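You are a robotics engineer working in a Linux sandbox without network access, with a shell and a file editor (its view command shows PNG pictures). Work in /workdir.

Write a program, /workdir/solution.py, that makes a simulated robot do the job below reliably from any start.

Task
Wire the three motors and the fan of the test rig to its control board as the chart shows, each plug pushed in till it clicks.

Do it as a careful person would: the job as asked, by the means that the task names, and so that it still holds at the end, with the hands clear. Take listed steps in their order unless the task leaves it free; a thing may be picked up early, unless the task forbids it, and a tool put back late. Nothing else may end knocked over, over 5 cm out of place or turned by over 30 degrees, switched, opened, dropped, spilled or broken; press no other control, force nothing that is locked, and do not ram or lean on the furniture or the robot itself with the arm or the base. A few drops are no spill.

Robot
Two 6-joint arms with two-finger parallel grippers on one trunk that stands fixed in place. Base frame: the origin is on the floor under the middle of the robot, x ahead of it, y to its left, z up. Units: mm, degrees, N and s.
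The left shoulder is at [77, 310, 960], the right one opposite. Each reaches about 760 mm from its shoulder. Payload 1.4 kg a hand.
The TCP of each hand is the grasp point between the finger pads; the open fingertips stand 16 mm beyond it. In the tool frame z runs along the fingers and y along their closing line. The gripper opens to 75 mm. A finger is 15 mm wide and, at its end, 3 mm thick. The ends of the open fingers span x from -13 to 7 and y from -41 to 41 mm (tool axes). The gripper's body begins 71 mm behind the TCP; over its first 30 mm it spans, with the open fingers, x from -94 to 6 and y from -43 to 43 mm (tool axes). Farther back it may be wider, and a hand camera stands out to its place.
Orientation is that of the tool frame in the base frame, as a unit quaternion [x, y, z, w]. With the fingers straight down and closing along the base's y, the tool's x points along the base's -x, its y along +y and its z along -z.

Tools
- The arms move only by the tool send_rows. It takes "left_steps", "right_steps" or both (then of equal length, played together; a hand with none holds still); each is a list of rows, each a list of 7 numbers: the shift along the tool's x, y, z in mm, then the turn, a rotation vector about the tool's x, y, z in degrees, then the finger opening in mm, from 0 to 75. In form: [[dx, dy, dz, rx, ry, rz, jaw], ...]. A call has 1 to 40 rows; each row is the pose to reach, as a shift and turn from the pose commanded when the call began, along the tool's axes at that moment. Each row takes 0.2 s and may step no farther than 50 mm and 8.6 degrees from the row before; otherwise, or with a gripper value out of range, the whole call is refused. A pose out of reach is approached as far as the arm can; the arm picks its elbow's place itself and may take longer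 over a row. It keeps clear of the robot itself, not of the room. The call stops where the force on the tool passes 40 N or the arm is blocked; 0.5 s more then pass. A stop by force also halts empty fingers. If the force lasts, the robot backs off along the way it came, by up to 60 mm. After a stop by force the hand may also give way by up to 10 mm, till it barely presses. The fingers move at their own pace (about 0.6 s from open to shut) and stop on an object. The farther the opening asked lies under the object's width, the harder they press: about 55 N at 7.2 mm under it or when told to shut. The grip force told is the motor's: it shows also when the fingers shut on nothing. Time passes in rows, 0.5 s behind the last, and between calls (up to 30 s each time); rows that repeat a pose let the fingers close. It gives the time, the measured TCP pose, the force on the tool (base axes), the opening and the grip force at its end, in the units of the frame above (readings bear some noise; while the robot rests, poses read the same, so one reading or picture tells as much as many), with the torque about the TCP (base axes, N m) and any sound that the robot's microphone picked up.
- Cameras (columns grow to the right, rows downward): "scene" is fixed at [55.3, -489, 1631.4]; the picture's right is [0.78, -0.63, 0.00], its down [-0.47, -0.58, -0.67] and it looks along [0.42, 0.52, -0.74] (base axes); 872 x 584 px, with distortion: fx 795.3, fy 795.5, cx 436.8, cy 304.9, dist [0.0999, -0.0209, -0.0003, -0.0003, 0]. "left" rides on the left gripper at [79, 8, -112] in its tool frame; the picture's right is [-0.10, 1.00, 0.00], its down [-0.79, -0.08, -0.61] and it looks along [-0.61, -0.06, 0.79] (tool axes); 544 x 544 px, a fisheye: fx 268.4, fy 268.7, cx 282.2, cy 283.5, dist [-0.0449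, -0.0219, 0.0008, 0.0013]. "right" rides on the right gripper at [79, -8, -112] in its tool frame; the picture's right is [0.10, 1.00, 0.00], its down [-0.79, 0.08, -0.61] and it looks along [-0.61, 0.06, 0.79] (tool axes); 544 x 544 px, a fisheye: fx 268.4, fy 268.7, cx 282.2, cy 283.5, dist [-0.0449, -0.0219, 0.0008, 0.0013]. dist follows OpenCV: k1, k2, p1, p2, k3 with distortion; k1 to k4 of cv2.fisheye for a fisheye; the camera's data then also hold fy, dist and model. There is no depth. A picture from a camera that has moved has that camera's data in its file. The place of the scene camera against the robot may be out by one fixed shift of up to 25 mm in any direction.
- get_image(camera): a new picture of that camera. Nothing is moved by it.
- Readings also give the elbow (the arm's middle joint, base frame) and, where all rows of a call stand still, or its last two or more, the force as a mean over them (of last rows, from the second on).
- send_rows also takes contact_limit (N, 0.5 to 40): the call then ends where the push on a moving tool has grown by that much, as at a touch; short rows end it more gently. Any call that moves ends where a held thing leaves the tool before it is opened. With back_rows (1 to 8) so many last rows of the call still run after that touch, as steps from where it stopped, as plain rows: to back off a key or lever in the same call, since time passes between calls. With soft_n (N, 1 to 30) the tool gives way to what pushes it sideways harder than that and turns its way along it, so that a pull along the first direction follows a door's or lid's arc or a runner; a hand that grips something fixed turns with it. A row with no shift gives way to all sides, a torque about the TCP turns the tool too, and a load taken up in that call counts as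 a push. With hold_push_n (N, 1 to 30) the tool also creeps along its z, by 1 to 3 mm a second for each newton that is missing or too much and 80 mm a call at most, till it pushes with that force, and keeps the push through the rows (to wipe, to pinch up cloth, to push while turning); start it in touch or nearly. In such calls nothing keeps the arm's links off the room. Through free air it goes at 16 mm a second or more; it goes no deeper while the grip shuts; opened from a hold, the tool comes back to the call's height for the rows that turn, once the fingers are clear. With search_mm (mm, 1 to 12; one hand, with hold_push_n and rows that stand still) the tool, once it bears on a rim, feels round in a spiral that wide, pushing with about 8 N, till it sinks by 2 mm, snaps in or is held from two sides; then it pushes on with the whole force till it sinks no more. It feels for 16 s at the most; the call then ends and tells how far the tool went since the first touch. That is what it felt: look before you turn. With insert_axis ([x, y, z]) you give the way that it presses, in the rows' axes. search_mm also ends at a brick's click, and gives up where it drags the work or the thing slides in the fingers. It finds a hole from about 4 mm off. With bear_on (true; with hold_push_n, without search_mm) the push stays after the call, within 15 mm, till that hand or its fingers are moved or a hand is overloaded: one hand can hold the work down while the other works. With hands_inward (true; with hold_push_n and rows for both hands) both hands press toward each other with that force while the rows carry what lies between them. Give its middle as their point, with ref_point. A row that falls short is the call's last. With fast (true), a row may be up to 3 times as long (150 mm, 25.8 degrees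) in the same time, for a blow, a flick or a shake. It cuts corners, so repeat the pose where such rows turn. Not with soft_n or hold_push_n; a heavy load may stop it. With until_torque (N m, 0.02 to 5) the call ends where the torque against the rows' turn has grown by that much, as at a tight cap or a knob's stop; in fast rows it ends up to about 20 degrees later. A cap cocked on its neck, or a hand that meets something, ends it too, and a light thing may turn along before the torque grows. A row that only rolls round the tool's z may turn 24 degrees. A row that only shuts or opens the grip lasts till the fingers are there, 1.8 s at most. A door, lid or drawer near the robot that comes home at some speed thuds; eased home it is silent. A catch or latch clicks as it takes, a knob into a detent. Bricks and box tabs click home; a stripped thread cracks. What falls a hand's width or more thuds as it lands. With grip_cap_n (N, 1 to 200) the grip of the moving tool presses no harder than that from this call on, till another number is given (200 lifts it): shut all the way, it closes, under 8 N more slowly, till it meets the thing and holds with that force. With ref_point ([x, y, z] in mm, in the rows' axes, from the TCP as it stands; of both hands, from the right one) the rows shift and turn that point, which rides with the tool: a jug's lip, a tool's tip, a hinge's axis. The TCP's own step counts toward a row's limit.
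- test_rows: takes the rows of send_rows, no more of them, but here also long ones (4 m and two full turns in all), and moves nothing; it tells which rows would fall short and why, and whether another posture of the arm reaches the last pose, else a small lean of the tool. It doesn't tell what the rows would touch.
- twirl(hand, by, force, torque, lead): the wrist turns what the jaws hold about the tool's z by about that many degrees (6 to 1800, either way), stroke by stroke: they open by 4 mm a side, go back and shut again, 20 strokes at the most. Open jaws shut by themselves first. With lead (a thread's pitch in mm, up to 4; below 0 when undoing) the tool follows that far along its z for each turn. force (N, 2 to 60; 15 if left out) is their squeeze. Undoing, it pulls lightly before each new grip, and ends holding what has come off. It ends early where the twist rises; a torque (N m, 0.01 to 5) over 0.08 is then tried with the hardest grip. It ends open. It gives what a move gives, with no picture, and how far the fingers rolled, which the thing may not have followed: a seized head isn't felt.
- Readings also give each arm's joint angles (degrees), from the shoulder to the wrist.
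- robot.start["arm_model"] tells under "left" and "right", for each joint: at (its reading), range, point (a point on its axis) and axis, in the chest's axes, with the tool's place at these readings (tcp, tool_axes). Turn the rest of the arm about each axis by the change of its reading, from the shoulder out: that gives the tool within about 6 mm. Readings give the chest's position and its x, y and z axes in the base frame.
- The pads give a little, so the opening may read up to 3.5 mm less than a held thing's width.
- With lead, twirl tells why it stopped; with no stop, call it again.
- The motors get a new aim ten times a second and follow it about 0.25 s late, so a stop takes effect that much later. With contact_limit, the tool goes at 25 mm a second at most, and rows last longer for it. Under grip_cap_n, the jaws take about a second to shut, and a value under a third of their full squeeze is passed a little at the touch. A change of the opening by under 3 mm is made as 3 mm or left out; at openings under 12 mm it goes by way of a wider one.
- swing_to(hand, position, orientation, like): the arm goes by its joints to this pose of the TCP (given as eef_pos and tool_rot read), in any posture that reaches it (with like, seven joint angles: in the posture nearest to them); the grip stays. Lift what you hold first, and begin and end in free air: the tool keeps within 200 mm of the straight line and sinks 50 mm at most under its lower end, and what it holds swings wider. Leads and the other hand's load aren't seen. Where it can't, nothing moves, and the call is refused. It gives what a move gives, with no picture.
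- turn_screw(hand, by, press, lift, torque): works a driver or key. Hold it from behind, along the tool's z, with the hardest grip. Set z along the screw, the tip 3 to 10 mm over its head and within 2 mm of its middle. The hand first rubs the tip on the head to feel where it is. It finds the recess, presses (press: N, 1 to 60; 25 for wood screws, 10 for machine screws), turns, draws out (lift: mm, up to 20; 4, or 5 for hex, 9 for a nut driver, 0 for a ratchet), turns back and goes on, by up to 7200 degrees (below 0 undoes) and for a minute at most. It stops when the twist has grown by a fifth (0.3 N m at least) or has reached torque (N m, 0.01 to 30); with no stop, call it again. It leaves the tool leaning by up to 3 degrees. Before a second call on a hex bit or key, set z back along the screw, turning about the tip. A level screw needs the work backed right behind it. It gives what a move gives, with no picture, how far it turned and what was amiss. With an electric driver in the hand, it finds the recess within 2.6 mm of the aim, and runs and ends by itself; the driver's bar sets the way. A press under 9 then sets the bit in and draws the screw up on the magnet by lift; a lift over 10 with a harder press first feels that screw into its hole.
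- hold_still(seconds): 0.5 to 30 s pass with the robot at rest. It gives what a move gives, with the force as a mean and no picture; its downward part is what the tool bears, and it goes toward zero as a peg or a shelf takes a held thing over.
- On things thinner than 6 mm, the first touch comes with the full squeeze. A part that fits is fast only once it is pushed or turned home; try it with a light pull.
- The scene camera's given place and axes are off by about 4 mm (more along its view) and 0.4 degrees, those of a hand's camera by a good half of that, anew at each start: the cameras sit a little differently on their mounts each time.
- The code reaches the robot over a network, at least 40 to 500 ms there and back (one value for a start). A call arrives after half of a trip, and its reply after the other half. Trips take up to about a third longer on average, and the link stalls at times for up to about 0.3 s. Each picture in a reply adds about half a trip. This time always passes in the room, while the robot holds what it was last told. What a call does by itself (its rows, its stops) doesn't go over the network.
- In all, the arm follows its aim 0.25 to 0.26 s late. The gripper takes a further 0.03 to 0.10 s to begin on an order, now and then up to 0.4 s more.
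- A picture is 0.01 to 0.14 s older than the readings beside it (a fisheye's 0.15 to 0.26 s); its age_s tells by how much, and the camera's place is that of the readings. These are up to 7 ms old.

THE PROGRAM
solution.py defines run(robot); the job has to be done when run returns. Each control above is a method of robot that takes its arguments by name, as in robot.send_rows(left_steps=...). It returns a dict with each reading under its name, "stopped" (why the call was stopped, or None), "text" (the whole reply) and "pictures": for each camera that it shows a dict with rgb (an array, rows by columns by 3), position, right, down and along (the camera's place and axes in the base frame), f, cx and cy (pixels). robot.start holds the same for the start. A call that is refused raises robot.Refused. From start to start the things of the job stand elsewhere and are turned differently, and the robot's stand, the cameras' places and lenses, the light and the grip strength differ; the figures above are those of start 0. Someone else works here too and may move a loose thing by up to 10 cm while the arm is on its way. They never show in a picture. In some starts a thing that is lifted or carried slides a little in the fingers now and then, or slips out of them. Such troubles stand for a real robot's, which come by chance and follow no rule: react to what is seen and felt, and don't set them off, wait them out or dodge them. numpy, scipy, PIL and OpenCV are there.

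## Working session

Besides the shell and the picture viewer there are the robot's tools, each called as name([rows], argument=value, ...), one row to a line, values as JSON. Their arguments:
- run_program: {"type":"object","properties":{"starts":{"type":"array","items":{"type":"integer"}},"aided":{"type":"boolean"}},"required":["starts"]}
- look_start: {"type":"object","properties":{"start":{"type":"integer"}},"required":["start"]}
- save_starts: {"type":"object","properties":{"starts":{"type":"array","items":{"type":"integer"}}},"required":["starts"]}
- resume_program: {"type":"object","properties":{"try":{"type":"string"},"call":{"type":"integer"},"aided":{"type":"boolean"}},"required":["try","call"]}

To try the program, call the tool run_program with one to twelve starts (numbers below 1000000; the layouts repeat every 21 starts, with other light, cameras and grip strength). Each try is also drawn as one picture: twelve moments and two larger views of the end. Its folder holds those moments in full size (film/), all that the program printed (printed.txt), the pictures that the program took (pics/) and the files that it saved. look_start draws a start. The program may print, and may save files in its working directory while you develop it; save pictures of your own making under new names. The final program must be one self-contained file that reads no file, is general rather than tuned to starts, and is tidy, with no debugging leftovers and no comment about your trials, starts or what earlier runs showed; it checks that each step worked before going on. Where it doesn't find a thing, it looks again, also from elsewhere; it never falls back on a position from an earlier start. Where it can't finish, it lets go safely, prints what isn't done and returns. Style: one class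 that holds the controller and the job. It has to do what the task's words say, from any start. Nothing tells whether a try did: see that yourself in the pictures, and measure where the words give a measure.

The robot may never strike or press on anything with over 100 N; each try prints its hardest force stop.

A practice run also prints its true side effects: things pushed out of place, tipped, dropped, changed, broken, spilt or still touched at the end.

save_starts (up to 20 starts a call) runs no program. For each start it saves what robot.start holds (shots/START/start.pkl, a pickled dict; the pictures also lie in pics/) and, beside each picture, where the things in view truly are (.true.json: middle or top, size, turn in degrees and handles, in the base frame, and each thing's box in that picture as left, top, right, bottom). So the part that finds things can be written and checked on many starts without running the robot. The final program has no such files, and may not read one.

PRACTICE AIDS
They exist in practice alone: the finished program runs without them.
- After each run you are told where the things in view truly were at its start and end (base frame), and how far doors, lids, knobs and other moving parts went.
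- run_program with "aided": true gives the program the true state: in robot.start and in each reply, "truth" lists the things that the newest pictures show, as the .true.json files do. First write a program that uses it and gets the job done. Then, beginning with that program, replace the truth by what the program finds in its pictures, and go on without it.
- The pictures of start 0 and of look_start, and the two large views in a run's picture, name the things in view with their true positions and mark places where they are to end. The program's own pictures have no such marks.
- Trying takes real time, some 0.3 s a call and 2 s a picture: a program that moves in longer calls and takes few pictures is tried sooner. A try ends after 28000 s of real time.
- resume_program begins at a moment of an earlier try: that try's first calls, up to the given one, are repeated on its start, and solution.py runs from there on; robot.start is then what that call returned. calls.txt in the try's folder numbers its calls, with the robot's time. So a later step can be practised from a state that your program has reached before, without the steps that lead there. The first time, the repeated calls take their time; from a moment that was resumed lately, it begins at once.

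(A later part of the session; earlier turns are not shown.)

```bash
cd /workdir; cat job.py
```

```text
class Wiring:
    """The controller of both arms and the job that they do.

    A step that doesn't work out raises RuntimeError. The hands are then freed and that plug is begun anew.
    """

    def __init__(self, robot):
        self.robot = robot
        self.reply = robot.start
        self.model = rig_model()
        self.rig = frame((SEARCH_X, 0, PLATE_HEIGHT))  # till the rig is seen, this only says where to look for it
        self.aim = {hand: self.reading(hand) for hand in HANDS}  # the poses last commanded
        self.jaw = {hand: self.gap(hand) for hand in HANDS}  # the openings last commanded
        self.mount = {hand: inverse(self.aim[hand]) @ self.camera(robot.start["pictures"][hand]) for hand in HANDS}
        self.calibrated = set()
        self.sightings = {hand: [] for hand in HANDS}  # pairs of a hand's reading and its true pose
        self.offset = {hand: np.zeros(3) for hand in HANDS}  # how far its reading is off
        self.twist = {hand: np.eye(4) for hand in HANDS}  # and how that is turned
        self.working = None  # the hand that is over the rig
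        self.held = None  # the pose of the plug in that hand
        self.grip = None  # how that hand was meant to hold it
        self.taken_from = None  # where that plug lay
        self.target = None  # the socket that is being wired
        self.latched = set()  # the sockets whose click was heard
        self.plugged = []  # the sockets that were seen with their plug home
        self.rig_slides = False

    # Readings and moves

    def reading(self, hand):
        """The hand's pose in the base frame, as its motors tell it."""
        turn = Rotation.from_quat(self.reply[hand + "_tool_rot"]).as_rotvec(degrees=True)
        return frame(self.reply[hand + "_eef_pos"], turn)

    def gap(self, hand):
        return self.reply[hand + "_finger_gap"]

    def pose(self, hand):
        """The hand's true pose in the rig's frame: its reading, put right by the last look."""
        return frame(self.offset[hand]) @ inverse(self.rig) @ self.reading(hand) @ self.twist[hand]

    def as_read(self, hand, pose):
        """What the motors would tell at this true pose in the rig's frame."""
        return self.rig @ frame(-self.offset[hand]) @ pose @ inverse(self.twist[hand])

    def follow(self, hand, path):
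        """Commands these poses in the base frame, a row for each. Tells whether nothing stopped the hand."""
        ways = [inverse(self.aim[hand]) @ pose for pose in path]
        rows = [[*map(float, way[:3, 3]), *map(float, turn_of(way)), float(self.jaw[hand])] for way in ways]
        self.reply = self.robot.send_rows(**{hand + "_steps": rows})
        self.aim[hand] = path[-1]
        if self.reply["stopped"]:
            self.aim = {name: self.reading(name) for name in HANDS}
        self.listen(self.reply)
        return not self.reply["stopped"]

    def listen(self, reply):
        if any(sound in str(reply.get("heard")) for sound in ("snap", "click")):
            self.latched.add(self.target)

    @property
    def clicked(self):
        return self.target in self.latched

    def glide(self, hand, goal, pace=30, rest=1):
        """Takes the command straight to a pose in the base frame, at `pace` mm a row, and rests there."""
        start = self.aim[hand]
        way = inverse(start) @ goal
        count = int(np.ceil(max(np.linalg.norm(way[:3, 3]) / pace, np.linalg.norm(turn_of(way)) / 6, 1e-6)))
        parts = np.linspace(0, 1, min(count, 40 - rest) + 1)[1:]
        self.follow(hand, [start @ frame(part * way[:3, 3], part * turn_of(way)) for part in parts] + [goal] * rest)

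    def send(self, hand, goal, **options):
        """Moves the hand to a pose in the base frame. The way counts from where it has really got to."""
        self.aim[hand] = self.reading(hand)
        self.glide(hand, goal, **options)

    def move(self, hand, goal, **options):
        """Moves the hand to a true pose in the rig's frame."""
        self.send(hand, self.as_read(hand, goal), **options)

    def shift(self, hand, way, **options):
        self.move(hand, frame(way) @ self.pose(hand), **options)

    def set_jaw(self, hand, opening):
        self.jaw[hand] = opening
        self.glide(hand, self.aim[hand], rest=2)

    def spring(self, hand, point, axes):
        """A function that gives the command at which the soft joints press with a force, from where the hand is.

        The force acts at this point of the tool and is told in these axes (tool frame).
        """
        model, angles = self.robot.start["arm_model"][hand], np.array(self.reply[hand + "_joint angles"])
        tool, jacobian = arm_at(model, angles)
        chest = self.aim[hand] @ inverse(tool)

        def command(force):
            force = axes[:3, :3] @ force
            torques = jacobian.T @ np.r_[tool[:3, :3] @ force, tool[:3, :3] @ np.cross(point, force) / 1000]
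            return chest @ arm_at(model, angles + np.degrees(torques / JOINT_STIFFNESS))[0]
        return command

    def relax(self, hand):
        """Takes the command of a hand that presses back to where the hand is."""
        for _ in range(2):
            if np.linalg.norm((self.aim[hand] - self.reading(hand))[:3, 3]) > 2.5:
                self.glide(hand, self.reading(hand), pace=12, rest=0)

    def rise(self, hand, height):
        """Takes the hand up to this height over the plate, if it is lower."""
        if self.pose(hand)[2, 3] < height - 10:
            self.shift(hand, (0, 0, height - self.pose(hand)[2, 3]), rest=0)

    def park(self, hand):
        self.rise(hand, 130)
        self.jaw[hand] = 75
        self.send(hand, frame((300, HANDS[hand] * 280, 960), (0, -10, 0)) @ FINGERS_DOWN)

    def choose_hand(self, y):
        """The hand for work at this place along the rig. The other one gets out of its way."""
        side = apply(self.rig, (60, y, 0))[1]
        hand = self.working if self.working and abs(side) < 15 else "left" if side > 0 else "right"
        if self.working not in (None, hand):
            self.park(self.working)
        self.working = hand
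        return hand

    # Seeing the rig

    @staticmethod
    def camera(picture):
        axes = np.array([picture["right"], picture["down"], picture["along"]], float).T
        return frame(picture["position"], Rotation.from_matrix(axes).as_rotvec(degrees=True))

    def picture(self, hand):
        reply = self.robot.get_image(camera=hand)
        self.listen(reply)
        return reply["pictures"][hand]

    def calibrate(self, hand, picture):
        """Finds by the fingers' outlines where the camera sits on the hand."""
        mount = self.mount[hand]
        state, share = fit(picture, finger_model(self.gap(hand)), lambda x: inverse(mount @ frame(x[:3], x[3:])),
                           (1.5, 1.5, 2.5, .15, .15, .15), (10, 6, 4, 2, 2), free_mask(picture, [], 2))
        self.note('calib', hand, state, round(share, 2))  #DEV
        if share > .5:
            self.mount[hand] = mount @ frame(state[:3], state[3:])
            self.calibrated.add(hand)

    def hand_parts(self, hand):
        """The convex parts of both hands and of the held plug, in the axes of this hand's camera."""
        to_camera = inverse(self.pose(hand) @ self.mount[hand])
        parts = [apply(to_camera @ self.pose(name), solid) for name in HANDS for solid in hand_solids(self.gap(name))]
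        if self.held is not None:
            plug = to_camera @ self.pose(self.working) @ self.held
            parts.append(apply(plug, corners_of((-32, -9, -7), (NOSE, 9, 7))))
        return parts

    def seated_boxes(self):
        return [apply(socket_at(name), [(-32, -10, -8), (1, 10, 8)]) for name in self.plugged]

    def match_rig(self, hand, picture, mask, guess, spread, radii):
        """Fits the hand's true pose from a guess. Gives the pose and the share of edges that match."""
        state, share = fit(picture, self.model, lambda x: inverse(guess @ frame(x[:3], x[3:]) @ self.mount[hand]),
                           np.repeat(spread, 3), radii, mask, rig_blocks() + self.seated_boxes())
        return guess @ frame(state[:3], state[3:]), share

    def turned_to_rig(self, hand, picture, mask, guess):
        """The guess, with the camera turned so that the rig's edges suit the picture best."""
        seen = inverse(guess @ self.mount[hand])
        part = pick(in_sight(self.model, picture, seen, mask, rig_blocks()), slice(None, None, 3))
        turns = np.mgrid[-9:10, -9:10, -6:7:2].reshape(3, -1).T
        poses = np.tile(np.eye(4), (len(turns), 1, 1))
        poses[:, :3, :3] = Rotation.from_rotvec(turns, degrees=True).as_matrix()
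        poses = poses @ seen
        return inverse(self.mount[hand] @ poses[scores(picture, part, poses, mask, 2).argmax()])

    def shifted_to_rig(self, hand, picture, mask):
        """Guesses of the hand's pose for the likeliest places of the rig on the table."""
        guesses = []
        shifts = np.mgrid[-200:201:10, -400:401:10, 0:1].reshape(3, -1).T
        for yaw in range(-24, 25, 6):
            rig = frame((SEARCH_X, self.reading(hand)[1, 3] / 2, PLATE_HEIGHT), (0, 0, yaw))
            seen = inverse(self.reading(hand) @ self.mount[hand]) @ rig
            part = pick(in_sight(self.model, picture, seen, np.ones_like(mask)), slice(None, None, 4))
            poses = np.tile(seen, (len(shifts), 1, 1))
            poses[:, :3, 3] += shifts @ seen[:3, :3].T
            score = scores(picture, part, poses, mask, 4)
            guesses.append((score.max(), inverse(self.mount[hand] @ poses[score.argmax()])))
        return [guess for _, guess in sorted(guesses, key=lambda pair: -pair[0])[:3]]

    def look(self, hand):
        """Takes a picture and finds the hand's true pose in it, seeking ever more widely. Gives the view."""
        picture = self.picture(hand)
        if hand not in self.calibrated and self.gap(hand) > 70:
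            self.calibrate(hand, picture)
        mask = free_mask(picture, self.hand_parts(hand), 4)
        guess, known = self.pose(hand), any(self.sightings.values())
        pose, share = guess, 0
        if self.sightings[hand]:
            pose, share = self.match_rig(hand, picture, mask, guess, (4, 2), (8, 5, 3, 2, 2))
        for wide in ([False] if known else []) + [True]:
            if share < .7:
                for start in self.shifted_to_rig(hand, picture, mask) if wide else [guess]:
                    start = self.turned_to_rig(hand, picture, mask, start)
                    trial = self.match_rig(hand, picture, mask, start, (25, 6), (12, 12, 8, 8, 5, 3, 2, 2))
                    pose, share = max((pose, share), trial, key=lambda pair: pair[1])
        self.share = share  #DEV
        if share < .55:
            raise RuntimeError("the rig isn't in sight")
        self.note_sighting(hand, pose)
        return dict(picture=picture, colours=without_shade(picture), seen=inverse(pose @ self.mount[hand]),
                    mask=free_mask(picture, self.hand_parts(hand), 2))

    def note_sighting(self, hand, pose):
        """Renews the rig's place in the base frame and what the hand's readings are off by."""
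        reading = self.reading(hand)
        if self.sightings[hand] and np.linalg.norm((pose - self.pose(hand))[:3, 3]) > 25:
            self.sightings = {name: [] for name in HANDS}
        self.sightings[hand].append((reading, pose))
        pairs = [pair for pairs in self.sightings.values() for pair in pairs]
        read, true = (np.array([complex(*pair[k][:2, 3]) for pair in pairs]) for k in (0, 1))
        by_axes = np.mean([np.exp(1j * np.radians(heading(a @ inverse(b)))) for a, b in pairs])
        turn = np.mean((read - read.mean()) * (true - true.mean()).conj()) + 20 ** 2 * by_axes
        middle = read.mean() - true.mean() * turn / abs(turn)
        self.rig = frame((middle.real, middle.imag, PLATE_HEIGHT), (0, 0, np.angle(turn, deg=True)))
        for name in HANDS:
            if self.sightings[name]:
                reading, pose = self.sightings[name][-1]
                reading = inverse(self.rig) @ reading
                self.offset[name] = (pose - reading)[:3, 3]
                self.twist[name] = frame(turn=turn_of(inverse(reading) @ pose))

    # Seeing the plugs

    def from_above(self, view, height):
        """A 1 mm grid over the plate and round it: its points, their pixels and which of them the view shows.

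        Also gives the picture's hue, saturation and brightness, measured against the plate's colour.
        """
        grid = np.mgrid[-230:78, -450:451, 0:1].squeeze().transpose(1, 2, 0) + (0, 0, height)
        points = apply(view["seen"], grid)
        pixels = project(view["picture"], points)
        seated = [apply(view["seen"], corners_of(*box)) for box in self.seated_boxes()]
        shown = (sample(view["mask"] * free_mask(view["picture"], seated, 2), pixels) > .5) & (points[..., 2] > 0)
        plate = shown & (abs(grid[..., 1]) < 320) & (grid[..., 0] > -135)
        image = view["picture"]["rgb"].astype(np.float32)
        grey = np.median(sample(image, pixels[plate]) if plate.any() else image.reshape(-1, 3), 0)
        return grid, pixels, shown, cv2.split(cv2.cvtColor(image / np.maximum(grey, 1), cv2.COLOR_RGB2HSV))

    def bare_spots(self, view, room):
        """The points of the plate round which the view shows so much free room."""
        grid, pixels, shown, (_, fullness, value) = self.from_above(view, 0)
        bare = shown & (sample(fullness, pixels) < .2) & (sample(value, pixels) > .5)
        return grid[cv2.distanceTransform(bare.astype(np.uint8), cv2.DIST_L2, 3) > room]

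    def lying_plugs(self, view, colour):
        """The poses of this colour's loose plugs in a view, in the rig's frame, from left to right."""
        grid, pixels, shown, hsv = self.from_above(view, plug_size(colour)[2])
        paint = paint_in(hsv, colour)
        bodies = cv2.morphologyEx((shown & (sample(paint, pixels) > .5)).astype(np.uint8), cv2.MORPH_OPEN,
                                  cv2.getStructuringElement(cv2.MORPH_ELLIPSE, (11, 11)))
        _, _, stats, centres = cv2.connectedComponentsWithStats(bodies)
        plugs = []
        for (column, row), area in zip(centres[1:], stats[1:, cv2.CC_STAT_AREA]):
            if 150 < area < 1500:
                guess = self.rough_plug(view, colour, grid[round(row), round(column)], paint, hsv[2])
                plug, share = self.match_plug(view, colour, guess)
                self.note('blob', colour, area, six(plug)[[0, 1, 5]], round(share, 2))  #DEV
                if share > .4:
                    plugs.append(plug)
        return sorted(plugs, key=lambda plug: -plug[1, 3])

    def raised_plug(self, colour, plug):
        """Finds a plug that may lie on something by looks from two sides. Gives a level pose round its middle."""
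        middle = np.array([-plug_size(colour)[0] / 2, 0, 0])
        x, y, height = apply(plug, middle)
        across, through, way = np.zeros((3, 3)), np.zeros(3), np.zeros(3)
< truncated lines 282-399 >
... 12, 0, 0, 0):
            self.move(hand, frame((0, 0, above)) @ self.taken_from @ self.grip, pace=30 if above > 50 else 8)
            view = self.look(hand)
            if watch:
                found, share = self.match_plug(view, colour, self.taken_from)
                self.note('down', above, round(share, 2), 'plug', six(found)[[0, 1, 5]], 'err', six(inverse(frame((0, 0, above)) @ found) @ self.pose(hand) @ inverse(self.grip)))  #DEV
                if share < .5 or np.linalg.norm((found - self.taken_from)[:3, 3]) > 6:
                    return False
                self.taken_from = found
            miss = inverse(self.taken_from) @ self.pose(hand) @ inverse(self.grip)
            if above == 0 and (abs(miss[:3, 3]) < (3, 3, 2)).all() and np.linalg.norm(turn_of(miss)) < 4:
                return True
        return not watch and np.linalg.norm(miss[:3, 3]) < 7

    def grasp(self, hand, colour):
        """Shuts the fingers on the plug that they have reached for, and finds how it sits in them."""
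        length, width, _ = plug_size(colour)
        self.set_jaw(hand, 0)
        self.held = inverse(self.grip)
        if abs(self.gap(hand) - width) > 1.5:
            raise RuntimeError("the fingers didn't shut on the plug's sides")
        view = self.look(hand)
        self.held[[0, 2], 3] = (inverse(self.pose(hand)) @ self.taken_from)[[0, 2], 3]
        self.note('shut', self.gap(hand), self.reply[hand + '_grip_force'], six(self.grip @ self.held))  #DEV
        slide = self.slide_in_fingers(hand, colour, view)
        if slide is not None and -2.5 < slide < 4:
            tail = slide if slide > 1.4 else 0  # the cable held the plug's rear end off the plate
            self.held = self.held @ frame((0, 0, slide - tail), (0, np.degrees(tail / length), 0))

    def let_go(self, hand):
        self.relax(hand)
        self.set_jaw(hand, 26)
        self.held = None
        self.shift(hand, (-10, 0, 50))

    def put_down(self, hand, colour):
        """Lays the held plug on a bare spot near to where it came from, turned toward the sockets."""
        low, high = (-60, -290, 0), (15, 290, 0)
        middle = np.clip(apply(self.taken_from, (-10, 0, 0)), low, high)
        self.rise(hand, 75)
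        with suppress(RuntimeError):
            spots = self.bare_spots(self.look(hand), 21)
            spots = spots[((spots >= low) & (spots <= high)).all(1) & (np.linalg.norm(spots - middle, axis=1) < 80)]
            if len(spots):
                middle = spots[np.linalg.norm(spots - middle, axis=1).argmin()]
            self.note('lay', len(spots), six(self.taken_from)[[0, 1, 5]], middle)  #DEV
        yaw = heading(self.taken_from)
        spot = lying_at(colour, *middle[:2], yaw - np.clip(yaw, -75, 75)) @ frame((10, 0, 0))
        for above, pace in ((45, 15), (2, 6)):
            self.move(hand, frame((0, 0, above)) @ spot @ self.grip, pace=pace)
        self.let_go(hand)

    def lay_straight(self, colour, plug):
        """Takes up a plug that points elsewhere or lies on something, and lays it on the bare plate."""
        plug = self.raised_plug(colour, plug)
        hand = self.choose_hand(plug[1, 3])
        if not self.reach_for(hand, colour, plug, watch=False):
            raise RuntimeError("the fingers don't get round the plug")
        self.grasp(hand, colour)
        self.put_down(hand, colour)

    # Pushing plugs in

    def tip(self, hand, socket):
        """Where the held plug's tip is, from the middle of the socket's mouth."""
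        return apply(inverse(socket_at(socket)) @ self.pose(hand) @ self.held, (NOSE, 0, 0))

    def carry(self, hand, colour, socket):
        """Lifts the plug over the other leads and takes it in front of the socket."""
        self.shift(hand, (0, 0, 38), rest=0)
        self.check_held(hand, colour)
        self.move(hand, frame((0, -10 * HANDS[hand], 21)) @ socket_at(socket, -48) @ inverse(self.held))
        self.check_held(hand, colour, self.look(hand))

    def line_up(self, hand, colour, socket, aside):
        """Brings the plug's tip to the socket's mouth. It comes at a slant, which takes up the arm's play."""
        def wanted(away):
            return np.array([-away, aside[0] - .3 * HANDS[hand] * away, aside[1]])

        miss = np.zeros(3)
        for away in (26, 16, 8, 3):
            if away > 10:
                goal = frame(wanted(away)) @ socket_at(socket, -NOSE) @ inverse(self.held)
                self.move(hand, goal, pace=10 if away > 20 else 2)
            else:
                self.shift(hand, wanted(away) + .4 * miss - self.tip(hand, socket), pace=1.5)
            view = self.look(hand)
            self.check_held(hand, colour, view)
            miss = self.tip(hand, socket) - wanted(away)
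            self.note('near', away, miss, six(self.pose(hand) @ self.held)[3:], self.reply[hand + '_contact_force'])  #DEV
            if np.linalg.norm(miss) > 12:
                raise RuntimeError("the plug doesn't get to the socket")
        self.shift(hand, wanted(0) + .4 * miss - self.tip(hand, socket), pace=1.5, rest=0)

    def enter(self, hand):
        """Eases the plug's tip into a socket with a growing push that circles a little. Gives the hand's spring."""
        command = self.spring(hand, apply(self.held, (NOSE, 0, 0)), self.held)
        forces = np.interp(range(1, 19), (0, 6, 12, 18), (0, 4, 6, 10))
        circling = [min(2.5, force / 2) * np.exp(1j * np.pi * k / 3) for k, force in enumerate(forces, 1)]
        self.follow(hand, [command((force, side.real, side.imag - force / 8)) for force, side in zip(forces, circling)]
                    + [command((10, 0, -1.25))])
        return command

    def is_entered(self, hand, colour, socket):
        """Whether a look shows the held plug's tip inside the socket."""
        self.check_held(hand, colour)
        self.look(hand)
        tip = self.tip(hand, socket)
        self.note('tip', tip, six(self.pose(hand) @ self.held)[3:], self.reply[hand + '_contact_force'], self.clicked)  #DEV
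        return self.clicked or tip[0] > .3 and np.hypot(*tip[1:]) < 3.5

    def press_home(self, hand, command, most, level, braced):
        """Pushes ever harder, up to `most`, till the plug clicks. The push rocks up and down, lest the plug wedge.

        Beyond the force `level` it bears down, to keep the loose rig in its place; it ends if that slides even so.
        A hard push also bears down to spare the wrist.
        """
        start = self.reading(hand)[:3, 3]
        for force in range(12, most + 1, 2):
            if self.clicked:
                break
            down = max(force / 8, (force - level) * 1.45, (force - 20) * 1.9)
            rocking = 4 * np.sin(np.pi / 4 * np.r_[0:9, 8, 8])
            going = self.follow(hand, [command((force, 0, up - down)) for up in rocking])
            advance = np.linalg.norm(self.reading(hand)[:3, 3] - start)
            self.note('push', force, round(advance, 1), self.reply.get(hand + '_mean force'), self.clicked)  #DEV
            if not braced and not self.clicked and advance > 2.5 + force / 4:
                self.rig_slides = True
                break
            if not going or np.linalg.norm(self.reply[hand + "_contact_force"]) > 33:
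                break
        self.note('result', hand, most, force - 2 * self.clicked, self.clicked)  #DEV
        self.forces.append('%d%s' % (force - 2 * self.clicked, 'b' * (most > 30) + '!' * (not self.clicked)))  #DEV
        self.relax(hand)

    def pull_out(self, hand, most):
        """Draws the held plug back from a socket, with at most so many ever harder pulls."""
        start = self.pose(hand)[0, 3]
        for _ in range(most):
            if self.pose(hand)[0, 3] > start - 15:
                self.glide(hand, self.rig @ frame((-22, 0, -3)) @ inverse(self.rig) @ self.aim[hand], pace=4)
        self.relax(hand)

    def brace(self, hand, y):
        """Holds the rig down with this hand's fingertips, on a bare spot beside this place."""
        shoulder = apply(inverse(self.rig), (60, HANDS[hand] * 300, 0))

        def over(spot, height):
            turn = np.degrees(np.arctan2(*(spot - shoulder)[1::-1]))
            return frame((*spot[:2], height), (0, 0, turn)) @ frame(turn=(0, -25, 0)) @ FINGERS_DOWN @ frame(-FINGERTIP)

        def best(points):
            beside = HANDS[hand] * (points[:, 1] - y)
            usable = (beside > 150) & (np.linalg.norm((points - shoulder)[:, :2], axis=1) < 530)
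            usable &= (abs(points[:, :2] - (-40, 0)) < (75, 315)).all(1) & (apply(self.rig, points)[:, 0] > 300)
            if not usable.any():
                raise RuntimeError("there is no room to hold the rig")
            return points[usable][(beside + abs(points[:, 0] + 50) / 4)[usable].argmin()]

        self.jaw[hand] = 0
        self.move(hand, over(best(np.mgrid[-110:40:10, -310:311:10, 0:1].reshape(3, -1).T), 110))
        spot = best(self.bare_spots(self.look(hand), 14))
        self.move(hand, over(spot, 20))
        self.look(hand)
        self.note('brace', spot, six(self.pose(hand) @ inverse(over(spot, 0)) @ frame(spot)))  #DEV
        if np.linalg.norm((self.pose(hand) - over(spot, 20))[:3, 3]) > 12:
            raise RuntimeError("the second hand doesn't get to the rig")
        self.move(hand, over(spot, -2), pace=5)
        command = self.spring(hand, FINGERTIP, inverse(self.pose(hand)))
        self.follow(hand, [command(part * np.array([-6, 0, -28])) for part in np.linspace(0, 1, 9)])
        self.note('braced', self.reply[hand + '_contact_force'])  #DEV

    def press_braced(self, hand, socket):
        """Presses the plug home while the other hand holds the rig. Draws it out again if it doesn't click."""
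        other = next(name for name in HANDS if name != hand)
        try:
            self.brace(other, SOCKET_Y[socket])
            self.press_home(hand, self.enter(hand), 32, 32, braced=True)
            if not self.clicked:
                self.pull_out(hand, 4)
        except RuntimeError:
            self.rig_slides = False  # the rig can't be held there, so the next try is with one hand
            raise
        finally:
            self.relax(hand)
            self.relax(other)
            self.park(other)

    def insert(self, hand, colour, socket, in_mouth):
        """Gets the held plug into its socket till it clicks, if need be with the other hand holding the rig."""
        for aside in ((0, 0), (0, 2), (0, -2), (2, 0), (-2, 0)):
            if not in_mouth:
                self.line_up(hand, colour, socket, aside)
            command = self.enter(hand)
            if self.is_entered(hand, colour, socket):
                break
            self.note('MISS', self.tip(hand, socket))  #DEV
            self.relax(hand)
            in_mouth = False
        else:
            raise RuntimeError("the plug doesn't go into the socket")
        if not self.rig_slides:
            round_plug = colour == "yellow"  # it tilts in the fingers if it is borne down on
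            most, level = (22, 22) if round_plug else (26, 16 - abs(SOCKET_Y[socket]) / 50)
            self.press_home(hand, command, most, level, braced=False)
        self.relax(hand)
        if self.is_entered(hand, colour, socket) and not self.clicked:
            self.press_braced(hand, socket)
        if not self.clicked:
            raise RuntimeError("the plug doesn't click")

    # The job

    def is_home(self, colour, socket):
        """Whether a look from above, if need be a second one from aside, shows this plug home in its socket."""
        most = GAP_LATCHED if socket in self.latched else GAP_HOME
        for x, aside in ((35, 0), (10, -30 * np.sign(SOCKET_Y[socket]))):
            with suppress(RuntimeError):
                plug = self.plug_in_socket(self.survey(x, SOCKET_Y[socket] + aside, 110, 15), colour, socket)
                if plug is not None and plug[0, 3] > FACE_X - most:
                    return True
        return False

    def connect(self, colour, socket):
        """Finds the plug for this socket, pushes it in and lets go of it. Tells whether it is home."""
        plug = self.find_plug(colour, socket)
        in_mouth = not lies(plug)
        if in_mouth and self.is_home(colour, socket):
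            return True
        self.latched.discard(socket)
        hand = self.choose_hand((plug[1, 3] + SOCKET_Y[socket]) / 2)
        if abs(heading(plug)) >= ASKEW or not self.reach_for(hand, colour, plug, watch=not in_mouth):
            if not in_mouth:
                self.lay_straight(colour, plug)
            return False
        self.grasp(hand, colour)
        if not in_mouth:
            self.carry(hand, colour, socket)
        self.insert(hand, colour, socket, in_mouth)
        self.let_go(hand)
        return self.is_home(colour, socket)

    def recover(self, colour, socket):
        """Frees the working hand. A plug that it holds is laid down, unless it sticks in the socket."""
        hand = self.working
        self.relax(hand)
        if self.held is not None and self.gap(hand) > 2 and not self.clicked:
            if self.tip(hand, socket)[0] > -15:
                self.pull_out(hand, 1)
                with suppress(RuntimeError):
                    self.look(hand)
            if self.tip(hand, socket)[0] < -3:
                self.put_down(hand, colour)
        if self.held is not None:
            self.let_go(hand)
        self.rise(hand, 90)

    def wire(self, colour, socket):
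        """Goes on with one plug till it is in its socket, or has failed too often."""
        self.target = socket
        for _ in range(8):
            try:
                self.colour = colour  #DEV
                if self.connect(colour, socket):
                    self.plugged.append(socket)
                    return
            except (RuntimeError, self.robot.Refused) as trouble:
                print(f"{socket}: {trouble}")
                self.note('trouble', socket, trouble)  #DEV
                self.recover(colour, socket)

    def run(self):
        """Wires socket after socket, then looks at them all and does again what isn't home."""
        for hand in HANDS:
            self.park(hand)
        for hand in HANDS:
            with suppress(RuntimeError):
                self.look(hand)
        colours = {socket: colour for colour, sockets in CHART.items() for socket in sockets}
        for _ in range(3):
            for socket, colour in colours.items():
                if socket not in self.plugged:
                    self.wire(colour, socket)
            self.plugged = [name for name in reversed(SOCKET_Y) if self.is_home(colours[name], name)]
            if len(self.plugged) == len(colours):
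                break
        else:
            print("Not plugged in:", ", ".join(socket for socket in colours if socket not in self.plugged))
        print(*self.forces)  #DEV
        self.park(self.working)


def run(robot):
    Wiring(robot).run()
```

```bash
cd /workdir; sed -n 275,405p job.py; cat dev.py; cat build.py
```

```text
        return sorted(plugs, key=lambda plug: -plug[1, 3])

    def raised_plug(self, colour, plug):
        """Finds a plug that may lie on something by looks from two sides. Gives a level pose round its middle."""
        middle = np.array([-plug_size(colour)[0] / 2, 0, 0])
        x, y, height = apply(plug, middle)
        across, through, way = np.zeros((3, 3)), np.zeros(3), np.zeros(3)
        for aside in (-70, 70):
            view = self.survey(min(x + 20, 40), y + aside, 85, 15)
            near = [seen for seen in self.lying_plugs(view, colour) if np.linalg.norm((seen - plug)[:3, 3]) < 35]
            if not near:
                raise RuntimeError("the plug is no longer where it was")
            eye = inverse(view["seen"])[:3, 3]
            ray = unit(apply(near[0], middle) - eye)
            off_ray = np.eye(3) - np.outer(ray, ray)
            across, through, way = across + off_ray, through + off_ray @ eye, way + near[0][:3, 0]
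        x, y, z = np.linalg.solve(across, through)
        self.note('RAISED', six(plug)[[0, 1, 5]], np.r_[x, y, z, np.degrees(np.arctan2(way[1], way[0]))])  #DEV
        return frame((x, y, np.clip(z, height, 35)), (0, 0, np.degrees(np.arctan2(way[1], way[0])))) @ frame(-middle)

    @staticmethod
    def rough_plug(view, colour, middle, paint, value):
        """The pose near this middle where body, light nose, dark sleeve and cable suit the picture best."""
        length = plug_size(colour)[0]
        poses = np.array([lying_at(colour, middle[0] + x, middle[1] + y, yaw) @ frame((length / 2, 0, 0))
                          for x in range(-6, 7, 2) for y in range(-4, 5, 2) for yaw in range(0, 360, 8)])
        to_camera = view["seen"] @ poses

        def mean_of(image, xs, ys, zs):
            points = np.array(np.meshgrid(xs, ys, zs)).reshape(3, -1).T
            points = points @ to_camera[:, :3, :3].transpose(0, 2, 1) + to_camera[:, None, :3, 3]
            return sample(image, project(view["picture"], points)).mean(1)

        dark, light = (1 - paint) * np.clip(2 - 3 * value, 0, 1), (1 - paint) * np.clip(5 * value - 5.1, 0, 1)
        side = 4 if colour == "yellow" else 7
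        score = 2 * mean_of(paint, np.linspace(1.5 - length, -1.5, 4), (-side, side), (-3.5, 3.5))
        score += mean_of(dark, -length - np.array([3.5, 5, 6.5]), 0, 1.5)
        score += mean_of(dark if colour == "yellow" else paint, -length - np.array([11, 14, 17]), 0, 0) / 2
        if colour != "yellow":
            score += mean_of(light, (5.5, 7.5), (-4, 0, 4), 3)
        return poses[score.argmax()]

    @staticmethod
    def match_plug(view, colour, guess, spread=(3, 3, .1, .2, .2, 5), radii=(6, 4, 3, 2, 2)):
        """Fits a plug from a guess, by default one that lies. Gives its pose and the share of edges that match."""
        def moved(x):
            return guess @ frame((-12, 0, 0)) @ frame(x[:3], x[3:]) @ frame((12, 0, 0))

        state, share = fit(view["colours"], plug_model(colour), lambda x: view["seen"] @ moved(x),
                           spread, radii, view["mask"])
        return moved(state), share

    def plug_in_socket(self, view, colour, socket):
        """The pose of the plug that is in this socket, home or not. None if the view shows none."""
        view = dict(view, colours=view["picture"])  # only brightness tells a plug from its mirror image in the board
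        fits = [self.match_plug(view, colour, socket_at(socket, depth), (4, .7, .3, .5, 1, 1.5), (5, 3, 2, 2))
                for depth in (-2, -6, -10)]
        plug, share = max(fits, key=lambda pair: pair[1])
        body = project(view["picture"], apply(view["seen"] @ plug, corners_of((-20, -3, -3), (-6, 3, 3))))
        painted = sample(paint_in(self.from_above(view, 0)[3], colour), body).mean()
        self.note('socket', socket, round(painted, 2), round(plug[0, 3] - FACE_X, 1), round(share, 2))  #DEV
        return plug if share > .45 and painted > .3 else None

    def slide_in_fingers(self, hand, colour, view):
        """How much higher the held plug's rear face shows than it should. None if it doesn't show."""
        model = plug_model(colour)
        model = pick(model, model["at"][:, 0] < 1 - plug_size(colour)[0])
        seen, mask = inverse(self.mount[hand]) @ self.held, free_mask(view["picture"], [], 2)
        rises = np.arange(-10, 10.1, .5)
        poses = np.array([seen @ frame((0, 0, rise)) for rise in rises])
        best = scores(view["colours"], in_sight(model, view["picture"], seen, mask), poses, mask, 1).argmax()
        state, share = fit(view["colours"], model, lambda x: poses[best] @ frame(x[:3], x[3:]),
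                           (.05, 1, 2, .3, .05, .05), (3, 2, 2), mask)
        self.note('held', self.gap(hand), '%.1f %.1f' % (state[1], rises[best] + state[2]), round(share, 2))  #DEV
        return rises[best] + state[2] if share > .3 else None

    def check_held(self, hand, colour, view=None):
        """Makes sure that the plug is still in the fingers and, by a view, that it hasn't slid."""
        if self.gap(hand) < plug_size(colour)[1] - 3:
            raise RuntimeError("the plug has slipped out of the fingers")
        slide = self.slide_in_fingers(hand, colour, view) if view else 0
        if slide is None or abs(slide) > 1.1:
            raise RuntimeError("the plug has slid in the fingers")

    # Taking and laying down plugs

    def survey(self, x, y, height, lean):
        """Looks at the rig from above this place. Gives the view."""
        hand = self.choose_hand(y)
        self.rise(hand, 70)
        self.jaw[hand] = 75
        self.move(hand, frame((x, y, height), (0, -lean, 0)) @ FINGERS_DOWN, rest=2)
        return self.look(hand)

    def find_plug(self, colour, socket):
        """Looks over the plate, from ever more places, till it shows the plug for this socket. Gives its pose."""
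        open_sockets = [name for name in CHART[colour] if name not in self.plugged]
        middle = np.mean([SOCKET_Y[name] for name in open_sockets])
        single = None
        for x, lean in ((0, 25), (-40, 5)):
            for y in np.clip(middle + np.array([0, 120, -120]), -260, 260):
                try:
                    view = self.survey(x, y, 150, lean)
                except RuntimeError:
                    continue
                plug = self.plug_in_socket(view, colour, socket)
                if plug is not None:
                    return plug
                plugs = self.lying_plugs(view, colour)
                if len(plugs) == len(open_sockets):
                    return plugs[open_sockets.index(socket)]
                if single is None and plugs:
                    single = min(plugs, key=lambda plug: abs(plug[1, 3] - SOCKET_Y[socket]))
            if single is not None:
                return single
        raise RuntimeError(f"no loose {colour} plug is in sight")

    def reach_for(self, hand, colour, plug, watch):
        """Brings the open fingers down round a plug. Tells whether they got there.

        With `watch` it keeps an eye on the plug, and gives up unless that lies flat where it was.
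        """
        self.rise(hand, 90)
        self.jaw[hand], self.grip, self.taken_from = 26, grip_for(colour, heading(plug)), plug
        for above in (60, 28, 12, 0, 0, 0):
            self.move(hand, frame((0, 0, above)) @ self.taken_from @ self.grip, pace=30 if above > 50 else 8)
            view = self.look(hand)
            if watch:
                found, share = self.match_plug(view, colour, self.taken_from)
                self.note('down', above, round(share, 2), 'plug', six(found)[[0, 1, 5]], 'err', six(inverse(frame((0, 0, above)) @ found) @ self.pose(hand) @ inverse(self.grip)))  #DEV
                if share < .5 or np.linalg.norm((found - self.taken_from)[:3, 3]) > 6:


# ---- development wrapper ----
import pickle as _pk, sys as _sys
np.set_printoptions(suppress=True, linewidth=200, precision=1)
def six(p): return np.r_[p[:3, 3], turn_of(p)]
class Spy:
    def __init__(s, robot):
        s.r = robot; s.start = robot.start; s.Refused = robot.Refused; s.n = 0; s.replies = []; s.out = open('trace.txt', 'w')
    def __getattr__(s, k):
        f = getattr(s.r, k)
        def g(*a, **kw):
            rep = f(*a, **kw); s.n += 1
            s.replies.append((s.n, k, kw, {a: b for a, b in rep.items() if a not in ('pictures', 'truth')}))
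            if rep.get('stopped') or rep.get('heard'): print(s.n, '!!', k, rep.get('stopped'), rep.get('heard'), file=s.out)
            if rep.get('stopped'): print(s.n, '!!', rep.get('stopped')[:90])
            return rep
        return g
class Dev(Wiring):
    LOG = []; forces = []; colour = None; share = 0
    def picture(s, hand):
        s.last = Wiring.picture(s, hand); return s.last
    def look(s, hand):
        try: v = Wiring.look(s, hand)
        except RuntimeError: v = None
        picture = s.last
        s.LOG.append(dict(n=s.robot.n, tag='', picture={k: x for k, x in picture.items() if k != 'rgb'}, seen=v and v['seen'], held=s.held, mount=s.mount[hand], gap=s.gap(hand), hand=hand, colour=s.colour, share=s.share, aim=s.aim[hand], plugged=list(s.plugged), guess=s.pose(hand)))
        if v is None:
            s.note('LOST rig'); raise RuntimeError("the rig isn't in sight")
        return v
    def note(s, *a):
        print(s.robot.n, '%.2f' % s.share, *a, file=s.robot.out)
        if a[0][:4].isupper(): print(s.robot.n, *a)
def run(robot):
    robot = Spy(robot); w = Dev(robot)
    try: w.run()
    finally:
        robot.out.close(); _pk.dump(dict(log=w.LOG, replies=robot.replies, start={k: v for k, v in robot.start.items() if k != 'truth'}), open('log.pkl', 'wb'))
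import ast, re
text = ''.join(l for l in (open('core.py').read() + open('job.py').read()).splitlines(True) if not l.rstrip().endswith('#DEV'))
open('solution.py', 'w').write(text)
tree = ast.parse(text)
for i, l in enumerate(text.split('\n'), 1):
    if len(l) > 120: print('long', i, len(l))
loads = {n.id for n in ast.walk(tree) if isinstance(n, ast.Name) and isinstance(n.ctx, ast.Load)}
attrs = {n.attr for n in ast.walk(tree) if isinstance(n, ast.Attribute) and isinstance(n.ctx, ast.Load)}
for n in ast.walk(tree):
    if isinstance(n, ast.FunctionDef):
        if n.name not in loads | attrs: print('unused def', n.name)
        inner = {m.id for m in ast.walk(n) if isinstance(m, ast.Name) and isinstance(m.ctx, ast.Load)}
        for a in n.args.args:
            if a.arg not in inner: print('unused arg', n.name, a.arg)
        for m in ast.walk(n):
            if isinstance(m, ast.Name) and isinstance(m.ctx, ast.Store) and m.id not in inner and m.id != '_': print('unused var', n.name, m.id)
    if isinstance(n, ast.Attribute) and isinstance(n.ctx, ast.Store) and n.attr not in attrs: print('unused attr', n.attr)
    if isinstance(n, ast.Name) and isinstance(n.ctx, ast.Store) and n.id not in loads and n.id != '_': print('unused', n.id)
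print(len(text.split('\n')), 'lines')
```

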